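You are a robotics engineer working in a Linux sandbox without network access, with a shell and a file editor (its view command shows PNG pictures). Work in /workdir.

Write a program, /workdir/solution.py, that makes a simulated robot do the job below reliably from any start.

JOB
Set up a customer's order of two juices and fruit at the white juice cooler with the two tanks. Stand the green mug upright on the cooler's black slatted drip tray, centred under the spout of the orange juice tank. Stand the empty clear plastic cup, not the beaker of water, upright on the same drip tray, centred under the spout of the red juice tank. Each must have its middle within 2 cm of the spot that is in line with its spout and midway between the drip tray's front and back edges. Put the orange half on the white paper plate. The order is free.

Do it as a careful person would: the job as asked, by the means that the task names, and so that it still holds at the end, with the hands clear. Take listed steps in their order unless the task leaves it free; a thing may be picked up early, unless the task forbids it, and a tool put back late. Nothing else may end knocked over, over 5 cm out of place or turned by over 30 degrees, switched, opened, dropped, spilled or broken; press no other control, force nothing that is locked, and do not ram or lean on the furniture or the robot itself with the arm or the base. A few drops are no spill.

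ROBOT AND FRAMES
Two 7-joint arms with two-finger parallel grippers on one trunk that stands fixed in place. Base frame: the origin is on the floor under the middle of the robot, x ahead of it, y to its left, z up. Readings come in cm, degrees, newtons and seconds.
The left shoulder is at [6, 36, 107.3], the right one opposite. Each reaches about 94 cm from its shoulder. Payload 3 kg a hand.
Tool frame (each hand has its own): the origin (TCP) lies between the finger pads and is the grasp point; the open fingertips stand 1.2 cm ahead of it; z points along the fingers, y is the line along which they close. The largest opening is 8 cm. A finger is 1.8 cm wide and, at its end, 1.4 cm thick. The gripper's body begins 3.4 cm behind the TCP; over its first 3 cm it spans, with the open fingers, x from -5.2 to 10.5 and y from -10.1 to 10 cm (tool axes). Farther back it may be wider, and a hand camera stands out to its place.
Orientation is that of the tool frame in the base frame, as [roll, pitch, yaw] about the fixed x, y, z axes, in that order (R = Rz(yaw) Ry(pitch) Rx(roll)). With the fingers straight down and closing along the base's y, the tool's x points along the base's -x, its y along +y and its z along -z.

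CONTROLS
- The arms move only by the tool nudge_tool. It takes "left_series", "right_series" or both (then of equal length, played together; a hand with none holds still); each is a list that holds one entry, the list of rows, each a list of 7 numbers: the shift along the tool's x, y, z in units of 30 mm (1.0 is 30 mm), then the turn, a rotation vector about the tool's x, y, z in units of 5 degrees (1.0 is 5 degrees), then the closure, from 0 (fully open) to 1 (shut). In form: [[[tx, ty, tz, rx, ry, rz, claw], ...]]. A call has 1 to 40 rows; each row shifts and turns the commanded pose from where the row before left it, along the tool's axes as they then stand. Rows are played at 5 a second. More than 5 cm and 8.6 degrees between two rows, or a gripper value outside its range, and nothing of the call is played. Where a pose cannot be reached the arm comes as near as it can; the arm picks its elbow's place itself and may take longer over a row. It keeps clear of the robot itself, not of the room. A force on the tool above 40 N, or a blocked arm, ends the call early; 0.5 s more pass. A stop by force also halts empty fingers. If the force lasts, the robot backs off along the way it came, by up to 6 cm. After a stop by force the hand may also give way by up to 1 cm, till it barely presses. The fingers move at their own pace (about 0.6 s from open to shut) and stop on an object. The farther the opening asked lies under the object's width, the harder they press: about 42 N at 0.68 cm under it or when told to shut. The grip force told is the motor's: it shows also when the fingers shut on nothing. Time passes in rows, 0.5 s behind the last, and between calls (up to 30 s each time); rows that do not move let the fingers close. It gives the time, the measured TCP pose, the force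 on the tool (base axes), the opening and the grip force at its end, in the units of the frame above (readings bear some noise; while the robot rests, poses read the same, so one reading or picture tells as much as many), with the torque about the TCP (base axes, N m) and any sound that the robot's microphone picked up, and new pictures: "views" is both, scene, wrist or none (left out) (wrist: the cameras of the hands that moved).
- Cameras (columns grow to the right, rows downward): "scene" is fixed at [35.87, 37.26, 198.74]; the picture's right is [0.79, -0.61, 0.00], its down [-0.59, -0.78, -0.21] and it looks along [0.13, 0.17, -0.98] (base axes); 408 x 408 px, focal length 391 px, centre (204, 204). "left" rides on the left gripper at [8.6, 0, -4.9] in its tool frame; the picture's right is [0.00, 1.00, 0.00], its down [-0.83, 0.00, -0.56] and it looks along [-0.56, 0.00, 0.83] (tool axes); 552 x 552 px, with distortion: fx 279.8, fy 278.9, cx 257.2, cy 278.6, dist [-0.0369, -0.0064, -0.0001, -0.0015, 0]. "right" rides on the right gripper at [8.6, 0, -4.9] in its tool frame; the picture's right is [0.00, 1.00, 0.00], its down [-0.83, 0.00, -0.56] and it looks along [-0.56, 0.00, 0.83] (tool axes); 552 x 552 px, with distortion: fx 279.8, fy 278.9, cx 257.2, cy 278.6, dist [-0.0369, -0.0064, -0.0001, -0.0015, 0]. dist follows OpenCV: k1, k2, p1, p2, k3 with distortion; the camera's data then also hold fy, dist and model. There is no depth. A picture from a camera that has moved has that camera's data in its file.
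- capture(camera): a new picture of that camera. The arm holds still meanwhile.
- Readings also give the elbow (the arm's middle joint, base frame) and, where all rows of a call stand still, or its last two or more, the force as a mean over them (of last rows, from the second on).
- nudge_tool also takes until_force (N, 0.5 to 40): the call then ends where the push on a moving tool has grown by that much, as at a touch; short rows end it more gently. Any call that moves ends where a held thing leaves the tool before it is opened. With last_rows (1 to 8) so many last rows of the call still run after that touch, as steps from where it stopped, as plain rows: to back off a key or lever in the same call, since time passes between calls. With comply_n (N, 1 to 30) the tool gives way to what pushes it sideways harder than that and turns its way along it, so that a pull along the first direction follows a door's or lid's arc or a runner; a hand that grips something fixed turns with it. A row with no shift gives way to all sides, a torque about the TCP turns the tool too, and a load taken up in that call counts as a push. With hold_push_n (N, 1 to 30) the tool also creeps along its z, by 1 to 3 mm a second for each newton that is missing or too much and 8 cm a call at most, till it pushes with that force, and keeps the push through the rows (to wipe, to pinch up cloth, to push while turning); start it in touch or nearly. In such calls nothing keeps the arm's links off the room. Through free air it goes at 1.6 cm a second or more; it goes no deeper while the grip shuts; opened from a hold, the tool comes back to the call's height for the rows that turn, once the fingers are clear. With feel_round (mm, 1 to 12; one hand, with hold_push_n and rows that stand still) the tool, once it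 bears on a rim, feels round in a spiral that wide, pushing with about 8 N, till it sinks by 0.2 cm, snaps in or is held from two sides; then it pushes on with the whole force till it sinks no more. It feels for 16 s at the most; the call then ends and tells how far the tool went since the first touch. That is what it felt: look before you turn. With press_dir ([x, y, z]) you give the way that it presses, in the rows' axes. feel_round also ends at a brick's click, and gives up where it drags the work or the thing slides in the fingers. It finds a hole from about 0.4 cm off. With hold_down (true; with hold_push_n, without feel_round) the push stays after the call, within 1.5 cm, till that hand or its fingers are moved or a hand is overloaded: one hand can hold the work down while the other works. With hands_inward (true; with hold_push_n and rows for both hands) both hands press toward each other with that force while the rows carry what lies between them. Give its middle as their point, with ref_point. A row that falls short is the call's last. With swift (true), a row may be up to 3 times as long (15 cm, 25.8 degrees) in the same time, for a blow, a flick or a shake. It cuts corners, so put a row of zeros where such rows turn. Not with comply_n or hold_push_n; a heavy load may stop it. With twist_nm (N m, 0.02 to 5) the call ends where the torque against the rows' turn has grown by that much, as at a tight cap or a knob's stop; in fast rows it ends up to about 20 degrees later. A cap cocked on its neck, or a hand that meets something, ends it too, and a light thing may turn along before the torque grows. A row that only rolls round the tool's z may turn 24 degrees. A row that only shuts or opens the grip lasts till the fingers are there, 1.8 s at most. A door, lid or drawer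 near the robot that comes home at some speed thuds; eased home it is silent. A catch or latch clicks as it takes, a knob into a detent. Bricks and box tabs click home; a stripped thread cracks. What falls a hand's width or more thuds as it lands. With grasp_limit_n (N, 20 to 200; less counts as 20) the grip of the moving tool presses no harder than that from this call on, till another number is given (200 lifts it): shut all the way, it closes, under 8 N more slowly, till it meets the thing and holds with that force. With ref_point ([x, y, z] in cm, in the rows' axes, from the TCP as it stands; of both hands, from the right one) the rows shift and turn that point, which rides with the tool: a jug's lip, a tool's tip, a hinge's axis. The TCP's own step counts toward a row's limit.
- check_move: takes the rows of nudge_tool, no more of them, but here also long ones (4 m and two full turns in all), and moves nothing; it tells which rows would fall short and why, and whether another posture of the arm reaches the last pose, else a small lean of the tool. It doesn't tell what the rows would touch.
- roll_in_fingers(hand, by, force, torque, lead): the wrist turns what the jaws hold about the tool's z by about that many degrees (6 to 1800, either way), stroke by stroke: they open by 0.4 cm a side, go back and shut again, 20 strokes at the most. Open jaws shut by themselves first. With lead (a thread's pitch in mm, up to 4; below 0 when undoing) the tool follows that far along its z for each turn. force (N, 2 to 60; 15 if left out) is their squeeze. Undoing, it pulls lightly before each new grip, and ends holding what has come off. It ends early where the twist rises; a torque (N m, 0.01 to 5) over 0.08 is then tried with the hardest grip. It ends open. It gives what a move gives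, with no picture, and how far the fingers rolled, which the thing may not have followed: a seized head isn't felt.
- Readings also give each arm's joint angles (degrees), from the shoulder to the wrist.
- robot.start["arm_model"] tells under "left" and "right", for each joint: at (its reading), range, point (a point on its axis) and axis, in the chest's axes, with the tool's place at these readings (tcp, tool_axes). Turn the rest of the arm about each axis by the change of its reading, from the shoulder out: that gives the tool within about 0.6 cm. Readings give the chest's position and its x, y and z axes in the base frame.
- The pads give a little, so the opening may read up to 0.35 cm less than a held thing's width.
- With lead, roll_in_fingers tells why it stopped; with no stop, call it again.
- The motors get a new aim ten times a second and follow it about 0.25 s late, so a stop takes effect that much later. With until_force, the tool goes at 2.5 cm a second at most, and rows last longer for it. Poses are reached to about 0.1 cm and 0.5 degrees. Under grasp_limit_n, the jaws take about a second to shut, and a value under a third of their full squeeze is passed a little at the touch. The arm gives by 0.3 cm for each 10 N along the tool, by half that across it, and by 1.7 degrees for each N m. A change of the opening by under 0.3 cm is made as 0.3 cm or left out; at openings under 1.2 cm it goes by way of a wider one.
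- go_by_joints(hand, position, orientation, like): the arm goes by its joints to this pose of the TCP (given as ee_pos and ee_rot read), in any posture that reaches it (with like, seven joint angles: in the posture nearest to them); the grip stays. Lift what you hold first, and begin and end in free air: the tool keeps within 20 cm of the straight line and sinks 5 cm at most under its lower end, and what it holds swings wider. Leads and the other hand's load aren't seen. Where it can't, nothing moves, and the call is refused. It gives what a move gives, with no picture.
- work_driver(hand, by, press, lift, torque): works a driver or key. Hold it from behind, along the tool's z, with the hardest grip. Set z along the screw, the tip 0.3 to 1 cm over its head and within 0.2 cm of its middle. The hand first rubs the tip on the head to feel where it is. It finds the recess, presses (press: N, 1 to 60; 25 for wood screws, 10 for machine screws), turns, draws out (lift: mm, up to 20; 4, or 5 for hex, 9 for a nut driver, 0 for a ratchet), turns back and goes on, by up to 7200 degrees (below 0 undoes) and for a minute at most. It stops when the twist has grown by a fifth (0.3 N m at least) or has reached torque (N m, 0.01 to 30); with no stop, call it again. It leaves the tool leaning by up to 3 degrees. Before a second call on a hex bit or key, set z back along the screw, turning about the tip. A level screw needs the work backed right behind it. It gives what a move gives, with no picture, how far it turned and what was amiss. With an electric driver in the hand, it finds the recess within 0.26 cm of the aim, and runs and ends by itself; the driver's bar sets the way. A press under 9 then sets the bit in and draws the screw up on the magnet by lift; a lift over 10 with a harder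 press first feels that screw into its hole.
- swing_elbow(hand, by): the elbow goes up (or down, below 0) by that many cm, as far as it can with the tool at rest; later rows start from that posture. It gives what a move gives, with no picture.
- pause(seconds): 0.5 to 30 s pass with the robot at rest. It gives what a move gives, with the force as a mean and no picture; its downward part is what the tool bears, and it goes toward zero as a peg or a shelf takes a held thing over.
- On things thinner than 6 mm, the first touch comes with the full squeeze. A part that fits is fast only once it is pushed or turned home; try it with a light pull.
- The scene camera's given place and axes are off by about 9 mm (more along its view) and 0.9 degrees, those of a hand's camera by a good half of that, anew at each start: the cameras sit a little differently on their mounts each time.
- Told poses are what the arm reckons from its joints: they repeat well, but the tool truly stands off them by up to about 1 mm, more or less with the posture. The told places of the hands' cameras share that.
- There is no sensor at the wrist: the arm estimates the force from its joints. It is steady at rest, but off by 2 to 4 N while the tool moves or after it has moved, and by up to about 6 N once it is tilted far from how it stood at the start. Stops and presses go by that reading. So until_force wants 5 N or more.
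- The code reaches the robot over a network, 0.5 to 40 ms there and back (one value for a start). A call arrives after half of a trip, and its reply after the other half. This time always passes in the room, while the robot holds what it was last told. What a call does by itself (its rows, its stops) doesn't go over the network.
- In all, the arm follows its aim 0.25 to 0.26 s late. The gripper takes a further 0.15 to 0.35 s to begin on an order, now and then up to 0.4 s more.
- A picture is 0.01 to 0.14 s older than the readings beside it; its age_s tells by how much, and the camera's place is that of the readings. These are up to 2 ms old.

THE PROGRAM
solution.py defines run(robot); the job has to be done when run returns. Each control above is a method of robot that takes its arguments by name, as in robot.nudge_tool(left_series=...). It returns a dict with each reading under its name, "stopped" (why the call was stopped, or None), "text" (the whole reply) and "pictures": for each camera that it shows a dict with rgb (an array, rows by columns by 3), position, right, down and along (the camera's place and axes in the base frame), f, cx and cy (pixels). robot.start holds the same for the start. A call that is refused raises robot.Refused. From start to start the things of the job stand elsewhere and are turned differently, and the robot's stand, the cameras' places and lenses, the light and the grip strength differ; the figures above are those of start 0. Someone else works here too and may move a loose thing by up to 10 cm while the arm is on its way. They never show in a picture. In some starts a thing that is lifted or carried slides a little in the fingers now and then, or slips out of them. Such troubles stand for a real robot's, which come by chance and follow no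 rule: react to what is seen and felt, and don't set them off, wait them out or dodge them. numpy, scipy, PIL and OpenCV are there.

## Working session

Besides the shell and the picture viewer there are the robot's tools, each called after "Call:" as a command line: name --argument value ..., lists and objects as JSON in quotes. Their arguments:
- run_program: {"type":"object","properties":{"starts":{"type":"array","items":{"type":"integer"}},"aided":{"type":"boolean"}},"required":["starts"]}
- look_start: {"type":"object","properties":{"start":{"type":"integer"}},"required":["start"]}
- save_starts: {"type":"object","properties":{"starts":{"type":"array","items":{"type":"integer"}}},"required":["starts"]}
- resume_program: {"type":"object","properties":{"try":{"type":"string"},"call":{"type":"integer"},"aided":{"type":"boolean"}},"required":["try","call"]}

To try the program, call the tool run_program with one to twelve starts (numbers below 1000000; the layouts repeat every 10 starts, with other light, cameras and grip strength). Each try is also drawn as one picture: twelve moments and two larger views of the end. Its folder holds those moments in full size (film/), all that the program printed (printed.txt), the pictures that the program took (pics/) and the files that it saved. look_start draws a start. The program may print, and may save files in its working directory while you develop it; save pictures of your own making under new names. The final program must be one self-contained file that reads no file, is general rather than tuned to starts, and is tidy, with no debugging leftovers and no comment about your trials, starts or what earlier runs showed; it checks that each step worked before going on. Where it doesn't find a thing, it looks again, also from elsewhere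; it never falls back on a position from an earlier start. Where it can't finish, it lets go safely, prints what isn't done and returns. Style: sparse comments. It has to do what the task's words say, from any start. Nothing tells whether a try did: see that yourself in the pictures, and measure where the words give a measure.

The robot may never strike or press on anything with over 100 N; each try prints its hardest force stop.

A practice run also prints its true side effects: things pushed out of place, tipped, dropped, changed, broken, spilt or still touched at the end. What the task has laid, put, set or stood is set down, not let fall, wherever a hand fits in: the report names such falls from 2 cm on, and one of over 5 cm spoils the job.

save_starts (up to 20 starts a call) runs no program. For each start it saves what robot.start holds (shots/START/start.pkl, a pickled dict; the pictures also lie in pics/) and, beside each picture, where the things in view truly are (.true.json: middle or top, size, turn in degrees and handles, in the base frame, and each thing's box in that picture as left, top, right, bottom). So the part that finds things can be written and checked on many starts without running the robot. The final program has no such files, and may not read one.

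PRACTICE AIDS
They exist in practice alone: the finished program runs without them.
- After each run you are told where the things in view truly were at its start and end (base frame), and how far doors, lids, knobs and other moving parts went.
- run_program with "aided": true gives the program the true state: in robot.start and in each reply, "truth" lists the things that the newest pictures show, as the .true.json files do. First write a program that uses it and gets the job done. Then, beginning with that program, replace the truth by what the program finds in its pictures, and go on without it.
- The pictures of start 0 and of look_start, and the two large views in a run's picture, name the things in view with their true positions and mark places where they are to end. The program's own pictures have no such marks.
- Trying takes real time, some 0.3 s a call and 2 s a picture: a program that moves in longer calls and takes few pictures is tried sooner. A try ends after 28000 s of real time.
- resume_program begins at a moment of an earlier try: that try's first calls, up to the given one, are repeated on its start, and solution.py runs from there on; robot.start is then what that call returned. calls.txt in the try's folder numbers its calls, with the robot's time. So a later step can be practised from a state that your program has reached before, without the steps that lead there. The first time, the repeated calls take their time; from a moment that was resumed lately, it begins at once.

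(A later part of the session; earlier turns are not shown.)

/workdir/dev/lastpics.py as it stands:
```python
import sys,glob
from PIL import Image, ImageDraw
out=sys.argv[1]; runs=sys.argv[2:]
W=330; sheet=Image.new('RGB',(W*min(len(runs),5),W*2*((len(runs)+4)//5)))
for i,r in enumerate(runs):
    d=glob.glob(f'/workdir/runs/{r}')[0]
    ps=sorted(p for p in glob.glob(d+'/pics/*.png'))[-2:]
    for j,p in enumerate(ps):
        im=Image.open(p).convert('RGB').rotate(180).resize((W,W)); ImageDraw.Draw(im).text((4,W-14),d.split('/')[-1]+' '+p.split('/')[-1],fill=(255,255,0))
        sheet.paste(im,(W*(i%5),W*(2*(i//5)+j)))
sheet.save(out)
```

Call:
run_program --starts '[250,251,252,253,254,255,256,257,258,259]'

```text
start 250: the program ran to its end; ended at 169 s after 89 calls; force stops 0; side effects: none; picture: runs/054_start250/film.png
truly, at the start (base frame, cm): mug middle [53.8, 70.5, 84.7], turned -45.0 degrees; left juice cooler drip tray top [62.6, 45.6, 84.2], turned -45.0 degrees; clear drink cup middle [52.2, 55.2, 84.8], turned 37.0 degrees; right juice cooler drip tray top [76.7, 31.5, 84.2], turned -45.0 degrees; orange half middle [40.9, 103.0, 81.7], turned -91.0 degrees; paper plate middle [25.7, 87.3, 80.9], turned -85.0 degrees; left juice cooler paddle middle [65.4, 48.5, 103.6], turned to -0.0 degrees (shut 0.0, open 22.0)
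truly, at the end (base frame, cm): mug middle [63.0, 45.2, 88.9], turned -32.0 degrees; left juice cooler drip tray top [62.6, 45.6, 84.2], turned -45.0 degrees; clear drink cup middle [76.7, 31.4, 89.0], turned 47.0 degrees; right juice cooler drip tray top [76.7, 31.5, 84.2], turned -45.0 degrees; left juice cooler paddle middle [65.4, 48.5, 103.6], turned to -0.0 degrees (shut 0.0, open 22.0)
truly, parts that move: left juice cooler paddle turns from 0 (shut) to 22 (open) degrees: -0 at the start, -0 to -0 on the way, -0 at the end; right juice cooler paddle turns from 0 (shut) to 22 (open) degrees: -0 at the start, -0 to -0 on the way, -0 at the end; kettle lid turns from 0 (shut) to 82 (open) degrees: -0 at the start, -0 to -0 on the way, -0 at the end; kettle switch turns from 0 (shut) to 14 (open) degrees: 0 at the start, 0 to 0 on the way, 0 at the end; bun steamer power switch turns from -24 (shut) to 24 (open) degrees: -24 at the start, -24 to -24 on the way, -24 at the end; bun steamer door turns from 0 (shut) to 110 (open) degrees: 0 at the start, 0 to 0 on the way, 0 at the end; fourth cardboard box front flap turns from -90 (shut) to 60 (open) degrees: 6 at the start, 6 to 6 on the way, 6 at the end; fourth cardboard box right flap turns from -90 (shut) to 60 (open) degrees: 5 at the start, 5 to 5 on the way, 5 at the end
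Done: the cup is under the red juice's spout.
Done: the mug is under the orange juice's spout.
Done: the orange is on the plate.

start 251: the program ran to its end; ended at 237 s after 125 calls; force stops 0; side effects: none; picture: runs/054_start251/film.png
truly, at the start (base frame, cm): mug middle [57.0, 23.4, 84.7], turned -90.0 degrees; left juice cooler drip tray top [61.5, -22.0, 84.2], turned -90.0 degrees; clear drink cup middle [59.1, -0.7, 84.8], turned -81.0 degrees; right juice cooler drip tray top [61.5, -42.0, 84.2], turned -90.0 degrees; orange half middle [91.9, 34.5, 81.7], turned -134.0 degrees; paper plate middle [79.9, 15.7, 80.9], turned -12.0 degrees; left juice cooler paddle middle [65.5, -22.0, 103.6], turned to -0.0 degrees (shut 0.0, open 22.0)
truly, at the end (base frame, cm): mug middle [62.2, -22.3, 88.9], turned -61.0 degrees; left juice cooler drip tray top [61.5, -22.0, 84.2], turned -90.0 degrees; clear drink cup middle [61.8, -41.8, 89.0], turned -112.0 degrees; right juice cooler drip tray top [61.5, -42.0, 84.2], turned -90.0 degrees; orange half middle [79.5, 15.7, 82.1], turned -152.0 degrees; paper plate middle [79.9, 15.7, 80.9], turned -12.0 degrees; right juice cooler paddle middle [65.5, -42.0, 103.6], turned to -0.0 degrees (shut 0.0, open 22.0)
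truly, parts that move: left juice cooler paddle turns from 0 (shut) to 22 (open) degrees: -0 at the start, -0 to -0 on the way, -0 at the end; right juice cooler paddle turns from 0 (shut) to 22 (open) degrees: -0 at the start, -0 to -0 on the way, -0 at the end; kettle switch turns from 0 (shut) to 14 (open) degrees: 0 at the start, 0 to 0 on the way, 0 at the end; kettle lid turns from 0 (shut) to 82 (open) degrees: -0 at the start, -0 to -0 on the way, -0 at the end; bun steamer power switch turns from -24 (shut) to 24 (open) degrees: -24 at the start, -24 to -24 on the way, -24 at the end; bun steamer door turns from 0 (shut) to 110 (open) degrees: 0 at the start, 0 to 0 on the way, 0 at the end
Done: the cup is under the red juice's spout.
Done: the mug is under the orange juice's spout.
Done: the orange is on the plate.

start 252: the program ran to its end; ended at 218 s after 135 calls; force stops 0; side effects: none; picture: runs/054_start252/film.png
truly, at the start (base frame, cm): mug middle [49.1, 71.9, 84.7], turned -45.0 degrees; left juice cooler drip tray top [62.6, 45.6, 84.2], turned -45.0 degrees; clear drink cup middle [49.5, 52.2, 84.8], turned 43.0 degrees; right juice cooler drip tray top [76.7, 31.5, 84.2], turned -45.0 degrees; orange half middle [42.3, 103.5, 81.7], turned 167.0 degrees; paper plate middle [18.5, 94.9, 80.9], turned 88.0 degrees; left juice cooler paddle middle [65.4, 48.5, 103.6], turned to -0.0 degrees (shut 0.0, open 22.0); right juice cooler paddle middle [79.6, 34.3, 103.6], turned to -0.0 degrees (shut 0.0, open 22.0)
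truly, at the end (base frame, cm): mug middle [63.2, 45.6, 88.9], turned -21.0 degrees; left juice cooler drip tray top [62.6, 45.6, 84.2], turned -45.0 degrees; clear drink cup middle [76.7, 31.5, 89.0], turned 39.0 degrees; right juice cooler drip tray top [76.7, 31.5, 84.2], turned -45.0 degrees; orange half middle [18.1, 94.9, 82.1], turned 164.0 degrees; paper plate middle [18.5, 94.9, 80.9], turned 88.0 degrees; left juice cooler paddle middle [65.4, 48.5, 103.6], turned to -0.0 degrees (shut 0.0, open 22.0)
truly, parts that move: left juice cooler paddle turns from 0 (shut) to 22 (open) degrees: -0 at the start, -0 to -0 on the way, -0 at the end; right juice cooler paddle turns from 0 (shut) to 22 (open) degrees: -0 at the start, -0 to -0 on the way, -0 at the end; kettle lid turns from 0 (shut) to 82 (open) degrees: -0 at the start, -0 to -0 on the way, -0 at the end; kettle switch turns from 0 (shut) to 14 (open) degrees: 0 at the start, 0 to 0 on the way, 0 at the end; bun steamer power switch turns from -24 (shut) to 24 (open) degrees: -24 at the start, -24 to -24 on the way, -24 at the end; bun steamer door turns from 0 (shut) to 110 (open) degrees: 0 at the start, 0 to 0 on the way, 0 at the end
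Done: the cup is under the red juice's spout.
Done: the mug is under the orange juice's spout.
Done: the orange is on the plate.

start 253: the program ran to its end; ended at 213 s after 114 calls; force stops 0; side effects: none; picture: runs/054_start253/film.png
truly, at the start (base frame, cm): mug middle [83.6, 3.3, 84.7], turned -90.0 degrees; left juice cooler drip tray top [71.5, -17.0, 84.2], turned -90.0 degrees; clear drink cup middle [68.0, 12.1, 84.8], turned 11.0 degrees; right juice cooler drip tray top [71.5, -37.0, 84.2], turned -90.0 degrees; orange half middle [90.2, 16.2, 81.7], turned -12.0 degrees; paper plate middle [75.4, 43.8, 80.9], turned 73.0 degrees; left juice cooler paddle middle [75.6, -17.0, 103.6], turned to -0.0 degrees (shut 0.0, open 22.0); right juice cooler paddle middle [75.6, -37.0, 103.6], turned to -0.0 degrees (shut 0.0, open 22.0)
truly, at the end (base frame, cm): mug middle [71.9, -17.8, 88.9], turned -76.0 degrees; left juice cooler drip tray top [71.5, -17.0, 84.2], turned -90.0 degrees; clear drink cup middle [71.4, -37.1, 89.0], turned 19.0 degrees; right juice cooler drip tray top [71.5, -37.0, 84.2], turned -90.0 degrees; orange half middle [75.0, 44.0, 82.1], turned -12.0 degrees; paper plate middle [75.4, 43.8, 80.9], turned 73.0 degrees
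truly, parts that move: left juice cooler paddle turns from 0 (shut) to 22 (open) degrees: -0 at the start, -0 to -0 on the way, -0 at the end; right juice cooler paddle turns from 0 (shut) to 22 (open) degrees: -0 at the start, -0 to -0 on the way, -0 at the end; kettle switch turns from 0 (shut) to 14 (open) degrees: 0 at the start, 0 to 0 on the way, 0 at the end; kettle lid turns from 0 (shut) to 82 (open) degrees: -0 at the start, -0 to -0 on the way, -0 at the end; bun steamer power switch turns from -24 (shut) to 24 (open) degrees: -24 at the start, -24 to -24 on the way, -24 at the end; bun steamer door turns from 0 (shut) to 110 (open) degrees: 0 at the start, 0 to 0 on the way, 0 at the end
Done: the cup is under the red juice's spout.
Done: the mug is under the orange juice's spout.
Done: the orange is on the plate.

start 254: the program ran to its end; ended at 233 s after 127 calls; force stops 0; side effects: none; picture: runs/054_start254/film.png
truly, at the start (base frame, cm): mug middle [67.5, -11.2, 84.7], turned -90.0 degrees; left juice cooler drip tray top [56.5, -27.0, 84.2], turned -90.0 degrees; clear drink cup middle [55.7, -10.6, 84.8], turned 88.0 degrees; right juice cooler drip tray top [56.5, -47.0, 84.2], turned -90.0 degrees; orange half middle [89.1, 18.7, 81.7], turned -17.0 degrees; paper plate middle [60.5, 14.3, 80.9], turned 173.0 degrees; left juice cooler paddle middle [60.6, -27.0, 103.6], turned to -0.0 degrees (shut 0.0, open 22.0); right juice cooler paddle middle [60.6, -47.0, 103.6], turned to -0.0 degrees (shut 0.0, open 22.0); kettle lid middle [97.1, 3.5, 101.5], turned to -0.0 degrees (shut 0.0, open 82.0); kettle switch middle [87.3, -1.7, 83.8], turned to 0.0 degrees (shut 0.0, open 14.0); teaspoon middle [81.0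, -7.0, 80.7], turned -180.0 degrees; kettle middle [97.0, 0.7, 91.4], turned -90.0 degrees; kettle base middle [97.0, 3.8, 81.1], turned -90.0 degrees; water beaker middle [100.0, 32.0, 86.0], turned -90.0 degrees
truly, at the end (base frame, cm): mug middle [56.9, -27.9, 88.9], turned -63.0 degrees; left juice cooler drip tray top [56.5, -27.0, 84.2], turned -90.0 degrees; clear drink cup middle [57.4, -46.9, 89.0], turned 107.0 degrees; right juice cooler drip tray top [56.5, -47.0, 84.2], turned -90.0 degrees; orange half middle [60.1, 14.1, 82.1], turned -6.0 degrees; paper plate middle [60.4, 14.4, 80.9], turned 173.0 degrees; right juice cooler paddle middle [60.6, -47.0, 103.6], turned to -0.0 degrees (shut 0.0, open 22.0)
truly, parts that move: left juice cooler paddle turns from 0 (shut) to 22 (open) degrees: -0 at the start, -0 to -0 on the way, -0 at the end; right juice cooler paddle turns from 0 (shut) to 22 (open) degrees: -0 at the start, -0 to -0 on the way, -0 at the end; kettle lid turns from 0 (shut) to 82 (open) degrees: -0 at the start, -0 to -0 on the way, -0 at the end; kettle switch turns from 0 (shut) to 14 (open) degrees: 0 at the start, 0 to 0 on the way, 0 at the end; bun steamer door turns from 0 (shut) to 110 (open) degrees: 0 at the start, 0 to 0 on the way, 0 at the end; bun steamer power switch turns from -24 (shut) to 24 (open) degrees: -24 at the start, -24 to -24 on the way, -24 at the end
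Done: the cup is under the red juice's spout.
Done: the mug is under the orange juice's spout.
Done: the orange is on the plate.

start 255: the program ran to its end; ended at 202 s after 111 calls; force stops 0; side effects: none; picture: runs/054_start255/film.png
truly, at the start (base frame, cm): mug middle [59.8, 13.0, 84.7], turned -90.0 degrees; left juice cooler drip tray top [56.5, -17.0, 84.2], turned -90.0 degrees; clear drink cup middle [55.4, -2.0, 84.8], turned -103.0 degrees; right juice cooler drip tray top [56.5, -37.0, 84.2], turned -90.0 degrees; orange half middle [94.7, 28.6, 81.7], turned 113.0 degrees; paper plate middle [64.3, 47.7, 80.9], turned 129.0 degrees; left juice cooler paddle middle [60.5, -17.0, 103.6], turned to -0.0 degrees (shut 0.0, open 22.0); right juice cooler paddle middle [60.5, -37.0, 103.6], turned to -0.0 degrees (shut 0.0, open 22.0); teaspoon middle [81.0, 3.0, 80.7], turned -180.0 degrees
truly, at the end (base frame, cm): mug middle [56.9, -17.7, 88.9], turned -77.0 degrees; left juice cooler drip tray top [56.5, -17.0, 84.2], turned -90.0 degrees; clear drink cup middle [56.8, -37.1, 89.0], turned -72.0 degrees; right juice cooler drip tray top [56.5, -37.0, 84.2], turned -90.0 degrees; orange half middle [64.4, 47.9, 82.1], turned 121.0 degrees; paper plate middle [64.3, 47.7, 80.9], turned 129.0 degrees; right juice cooler paddle middle [60.5, -37.0, 103.6], turned to -0.0 degrees (shut 0.0, open 22.0)
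truly, parts that move: left juice cooler paddle turns from 0 (shut) to 22 (open) degrees: -0 at the start, -0 to -0 on the way, -0 at the end; right juice cooler paddle turns from 0 (shut) to 22 (open) degrees: -0 at the start, -0 to -0 on the way, -0 at the end; kettle switch turns from 0 (shut) to 14 (open) degrees: 0 at the start, 0 to 0 on the way, 0 at the end; kettle lid turns from 0 (shut) to 82 (open) degrees: -0 at the start, -0 to -0 on the way, -0 at the end; bun steamer power switch turns from -24 (shut) to 24 (open) degrees: -24 at the start, -24 to -24 on the way, -24 at the end; bun steamer door turns from 0 (shut) to 110 (open) degrees: 0 at the start, 0 to 0 on the way, 0 at the end
Done: the cup is under the red juice's spout.
Done: the mug is under the orange juice's spout.
Done: the orange is on the plate.

start 256: the program ran to its end; ended at 217 s after 116 calls; force stops 0; side effects: none; picture: runs/054_start256/film.png
truly, at the start (base frame, cm): mug middle [67.9, 17.1, 84.7], turned -90.0 degrees; left juice cooler drip tray top [56.5, -17.0, 84.2], turned -90.0 degrees; clear drink cup middle [64.8, 1.2, 84.8], turned -176.0 degrees; right juice cooler drip tray top [56.5, -37.0, 84.2], turned -90.0 degrees; orange half middle [83.4, 29.0, 81.7], turned -15.0 degrees; paper plate middle [60.9, 39.5, 80.9], turned 104.0 degrees; left juice cooler paddle middle [60.5, -17.0, 103.6], turned to -0.0 degrees (shut 0.0, open 22.0); right juice cooler paddle middle [60.5, -37.0, 103.6], turned to -0.0 degrees (shut 0.0, open 22.0); kettle lid middle [97.1, 13.5, 101.5], turned to -0.0 degrees (shut 0.0, open 82.0); teaspoon middle [81.0, 3.0, 80.7], turned -180.0 degrees
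truly, at the end (base frame, cm): mug middle [56.4, -17.4, 88.9], turned -77.0 degrees; left juice cooler drip tray top [56.5, -17.0, 84.2], turned -90.0 degrees; clear drink cup middle [56.4, -36.8, 89.0], turned -160.0 degrees; right juice cooler drip tray top [56.5, -37.0, 84.2], turned -90.0 degrees; orange half middle [60.8, 39.5, 82.1], turned -15.0 degrees; paper plate middle [60.9, 39.5, 80.9], turned 104.0 degrees; right juice cooler paddle middle [60.5, -37.0, 103.6], turned to -0.0 degrees (shut 0.0, open 22.0)
truly, parts that move: left juice cooler paddle turns from 0 (shut) to 22 (open) degrees: -0 at the start, -0 to -0 on the way, -0 at the end; right juice cooler paddle turns from 0 (shut) to 22 (open) degrees: -0 at the start, -0 to -0 on the way, -0 at the end; kettle lid turns from 0 (shut) to 82 (open) degrees: -0 at the start, -0 to -0 on the way, -0 at the end; kettle switch turns from 0 (shut) to 14 (open) degrees: 0 at the start, 0 to 0 on the way, 0 at the end; bun steamer power switch turns from -24 (shut) to 24 (open) degrees: -24 at the start, -24 to -24 on the way, -24 at the end; bun steamer door turns from 0 (shut) to 110 (open) degrees: 0 at the start, 0 to 0 on the way, 0 at the end
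Done: the cup is under the red juice's spout.
Done: the mug is under the orange juice's spout.
Done: the orange is on the plate.

start 257: the program ran to its end; ended at 210 s after 109 calls; force stops 0; side effects: none; picture: runs/054_start257/film.png
truly, at the start (base frame, cm): mug middle [42.1, 6.4, 84.7], turned -90.0 degrees; left juice cooler drip tray top [46.5, -27.0, 84.2], turned -90.0 degrees; clear drink cup middle [45.8, -11.7, 84.8], turned 173.0 degrees; right juice cooler drip tray top [46.5, -47.0, 84.2], turned -90.0 degrees; orange half middle [73.3, 24.0, 81.7], turned 27.0 degrees; paper plate middle [57.7, 41.7, 80.9], turned 98.0 degrees; left juice cooler paddle middle [50.6, -27.0, 103.6], turned to -0.0 degrees (shut 0.0, open 22.0); right juice cooler paddle middle [50.6, -47.0, 103.6], turned to -0.0 degrees (shut 0.0, open 22.0); kettle lid middle [87.1, 3.5, 101.5], turned to -0.0 degrees (shut 0.0, open 82.0); kettle switch middle [77.3, -1.7, 83.8], turned to 0.0 degrees (shut 0.0, open 14.0); teaspoon middle [71.0, -7.0, 80.7], turned -180.0 degrees; kettle middle [87.0, 0.7, 91.4], turned -90.0 degrees
truly, at the end (base frame, cm): mug middle [46.7, -27.6, 88.9], turned -88.0 degrees; left juice cooler drip tray top [46.5, -27.0, 84.2], turned -90.0 degrees; clear drink cup middle [46.7, -47.1, 89.0], turned 171.0 degrees; right juice cooler drip tray top [46.5, -47.0, 84.2], turned -90.0 degrees; orange half middle [57.2, 42.2, 82.1], turned 27.0 degrees; paper plate middle [57.7, 41.7, 80.9], turned 98.0 degrees; right juice cooler paddle middle [50.6, -47.0, 103.6], turned to -0.0 degrees (shut 0.0, open 22.0); sponge middle [48.0, 65.0, 81.6]; bun steamer door middle [69.9, 69.3, 94.9], turned to 0.0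 degrees (shut 0.0, open 110.0)
truly, parts that move: left juice cooler paddle turns from 0 (shut) to 22 (open) degrees: -0 at the start, -0 to -0 on the way, -0 at the end; right juice cooler paddle turns from 0 (shut) to 22 (open) degrees: -0 at the start, -0 to -0 on the way, -0 at the end; kettle lid turns from 0 (shut) to 82 (open) degrees: -0 at the start, -0 to -0 on the way, -0 at the end; kettle switch turns from 0 (shut) to 14 (open) degrees: 0 at the start, 0 to 0 on the way, 0 at the end; bun steamer door turns from 0 (shut) to 110 (open) degrees: 0 at the start, 0 to 0 on the way, 0 at the end; bun steamer power switch turns from -24 (shut) to 24 (open) degrees: -24 at the start, -24 to -24 on the way, -24 at the end
Done: the cup is under the red juice's spout.
Done: the mug is under the orange juice's spout.
Done: the orange is on the plate.

start 258: the program ran to its end; ended at 188 s after 99 calls; force stops 0; side effects: none; picture: runs/054_start258/film.png
truly, at the start (base frame, cm): mug middle [83.7, 14.3, 84.7], turned -90.0 degrees; left juice cooler drip tray top [71.5, -12.0, 84.2], turned -90.0 degrees; clear drink cup middle [73.4, 14.9, 84.8], turned -84.0 degrees; right juice cooler drip tray top [71.5, -32.0, 84.2], turned -90.0 degrees; orange half middle [70.1, 31.4, 81.7], turned 32.0 degrees; paper plate middle [76.1, 51.9, 80.9], turned -48.0 degrees; left juice cooler paddle middle [75.5, -12.0, 103.6], turned to -0.0 degrees (shut 0.0, open 22.0); right juice cooler paddle middle [75.5, -32.0, 103.6], turned to -0.0 degrees (shut 0.0, open 22.0)
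truly, at the end (base frame, cm): mug middle [71.7, -12.6, 88.9], turned -87.0 degrees; left juice cooler drip tray top [71.5, -12.0, 84.2], turned -90.0 degrees; clear drink cup middle [71.7, -32.0, 89.0], turned -99.0 degrees; right juice cooler drip tray top [71.5, -32.0, 84.2], turned -90.0 degrees; orange half middle [75.9, 51.9, 82.1], turned 32.0 degrees; paper plate middle [76.1, 51.9, 80.9], turned -48.0 degrees
truly, parts that move: left juice cooler paddle turns from 0 (shut) to 22 (open) degrees: -0 at the start, -0 to -0 on the way, -0 at the end; right juice cooler paddle turns from 0 (shut) to 22 (open) degrees: -0 at the start, -0 to -0 on the way, -0 at the end; kettle switch turns from 0 (shut) to 14 (open) degrees: 0 at the start, 0 to 0 on the way, 0 at the end; kettle lid turns from 0 (shut) to 82 (open) degrees: -0 at the start, -0 to -0 on the way, -0 at the end; bun steamer power switch turns from -24 (shut) to 24 (open) degrees: -24 at the start, -24 to -24 on the way, -24 at the end; bun steamer door turns from 0 (shut) to 110 (open) degrees: 0 at the start, 0 to 0 on the way, 0 at the end
Done: the cup is under the red juice's spout.
Done: the mug is under the orange juice's spout.
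Done: the orange is on the plate.

start 259: the program ran to its end; ended at 186 s after 97 calls; force stops 0; side effects: none; picture: runs/054_start259/film.png
truly, at the start (base frame, cm): mug middle [68.8, 29.1, 84.7], turned -90.0 degrees; left juice cooler drip tray top [66.5, -12.0, 84.2], turned -90.0 degrees; clear drink cup middle [68.7, 3.1, 84.8], turned 11.0 degrees; right juice cooler drip tray top [66.5, -32.0, 84.2], turned -90.0 degrees; orange half middle [90.5, 45.5, 81.7], turned -124.0 degrees; paper plate middle [75.1, 48.6, 80.9], turned -88.0 degrees; left juice cooler paddle middle [70.6, -12.0, 103.6], turned to -0.0 degrees (shut 0.0, open 22.0); right juice cooler paddle middle [70.6, -32.0, 103.6], turned to -0.0 degrees (shut 0.0, open 22.0)
truly, at the end (base frame, cm): mug middle [67.0, -12.7, 88.9], turned -74.0 degrees; left juice cooler drip tray top [66.5, -12.0, 84.2], turned -90.0 degrees; clear drink cup middle [66.7, -32.1, 89.0], turned 39.0 degrees; right juice cooler drip tray top [66.5, -32.0, 84.2], turned -90.0 degrees; orange half middle [74.6, 49.3, 82.1], turned -155.0 degrees; paper plate middle [75.1, 48.6, 80.9], turned -88.0 degrees
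truly, parts that move: left juice cooler paddle turns from 0 (shut) to 22 (open) degrees: -0 at the start, -0 to -0 on the way, -0 at the end; right juice cooler paddle turns from 0 (shut) to 22 (open) degrees: -0 at the start, -0 to -0 on the way, -0 at the end; kettle lid turns from 0 (shut) to 82 (open) degrees: -0 at the start, -0 to -0 on the way, -0 at the end; kettle switch turns from 0 (shut) to 14 (open) degrees: 0 at the start, 0 to 0 on the way, 0 at the end; bun steamer power switch turns from -24 (shut) to 24 (open) degrees: -24 at the start, -24 to -24 on the way, -24 at the end; bun steamer door turns from 0 (shut) to 110 (open) degrees: 0 at the start, 0 to 0 on the way, 0 at the end
Done: the cup is under the red juice's spout.
Done: the mug is under the orange juice's spout.
Done: the orange is on the plate.
```

```bash
cd /workdir; python3 dev/lastpics.py /tmp/last.png 054_start250; cmp solution.py runs/054_start259/solution.py && echo same; python3 - <<'EOF'
import numpy as np
# start: mug middle, yaw, its spot, cup middle, its spot
R={240:((63.3,45.5),-28,(62.6,45.6),(76.7,31.6),(76.7,31.5)),241:((61.5,-22.7),-88,(61.5,-22),(61.4,-42),(61.5,-42)),
242:((63.1,45.4),-33,(62.6,45.6),(76.6,31.5),(76.7,31.5)),243:((71.7,-17.4),-88,(71.5,-17),(71.6,-36.8),(71.5,-37)),
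244:((56.9,-27.8),-60,(56.5,-27),(55.6,-46.9),(56.5,-47)),245:((56.8,-17.5),-76,(56.5,-17),(56.4,-37.1),(56.5,-37)),
246:((57.1,-17.5),-66,(56.5,-17),(56.6,-37.1),(56.5,-37)),247:((47.3,-27.3),-61,(46.5,-27),(46.7,-47),(46.5,-47)),
248:((72,-12.5),-89,(71.5,-12),(72.3,-32.2),(71.5,-32)),249:((66.9,-12.3),-59,(66.5,-12),(66.6,-32),(66.5,-32)),
250:((63,45.2),-32,(62.6,45.6),(76.7,31.4),(76.7,31.5)),251:((62.2,-22.3),-61,(61.5,-22),(61.8,-41.8),(61.5,-42)),
252:((63.2,45.6),-21,(62.6,45.6),(76.7,31.5),(76.7,31.5)),253:((71.9,-17.8),-76,(71.5,-17),(71.4,-37.1),(71.5,-37)),
254:((56.9,-27.9),-63,(56.5,-27),(57.4,-46.9),(56.5,-47)),255:((56.9,-17.7),-77,(56.5,-17),(56.8,-37.1),(56.5,-37)),
256:((56.4,-17.4),-77,(56.5,-17),(56.4,-36.8),(56.5,-37)),257:((46.7,-27.6),-88,(46.5,-27),(46.7,-47.1),(46.5,-47)),
258:((71.7,-12.6),-87,(71.5,-12),(71.7,-32),(71.5,-32)),259:((67,-12.7),-74,(66.5,-12),(66.7,-32.1),(66.5,-32))}
o=[]
for s,(m,y,ms,c,cs) in R.items():
    m=np.array(m);a=m-1.9*np.array([np.cos(np.radians(y)),np.sin(np.radians(y))])
    o.append((np.linalg.norm(m-ms),np.linalg.norm(a-ms),np.linalg.norm(np.subtract(c,cs))))
print('max mug middle, mug axis, cup:',np.max(o,axis=0).round(2))
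EOF
```

```text
same
max mug middle, mug axis, cup: [0.98 1.54 0.91]
```

View /tmp/last.png

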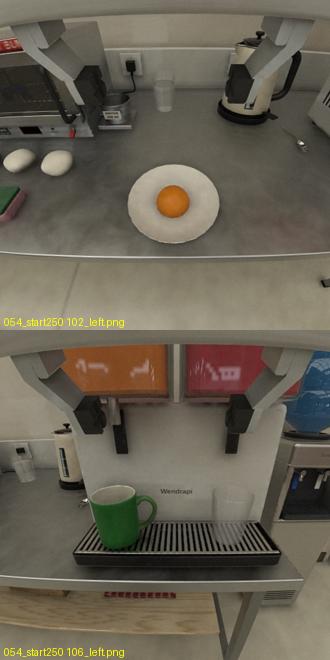

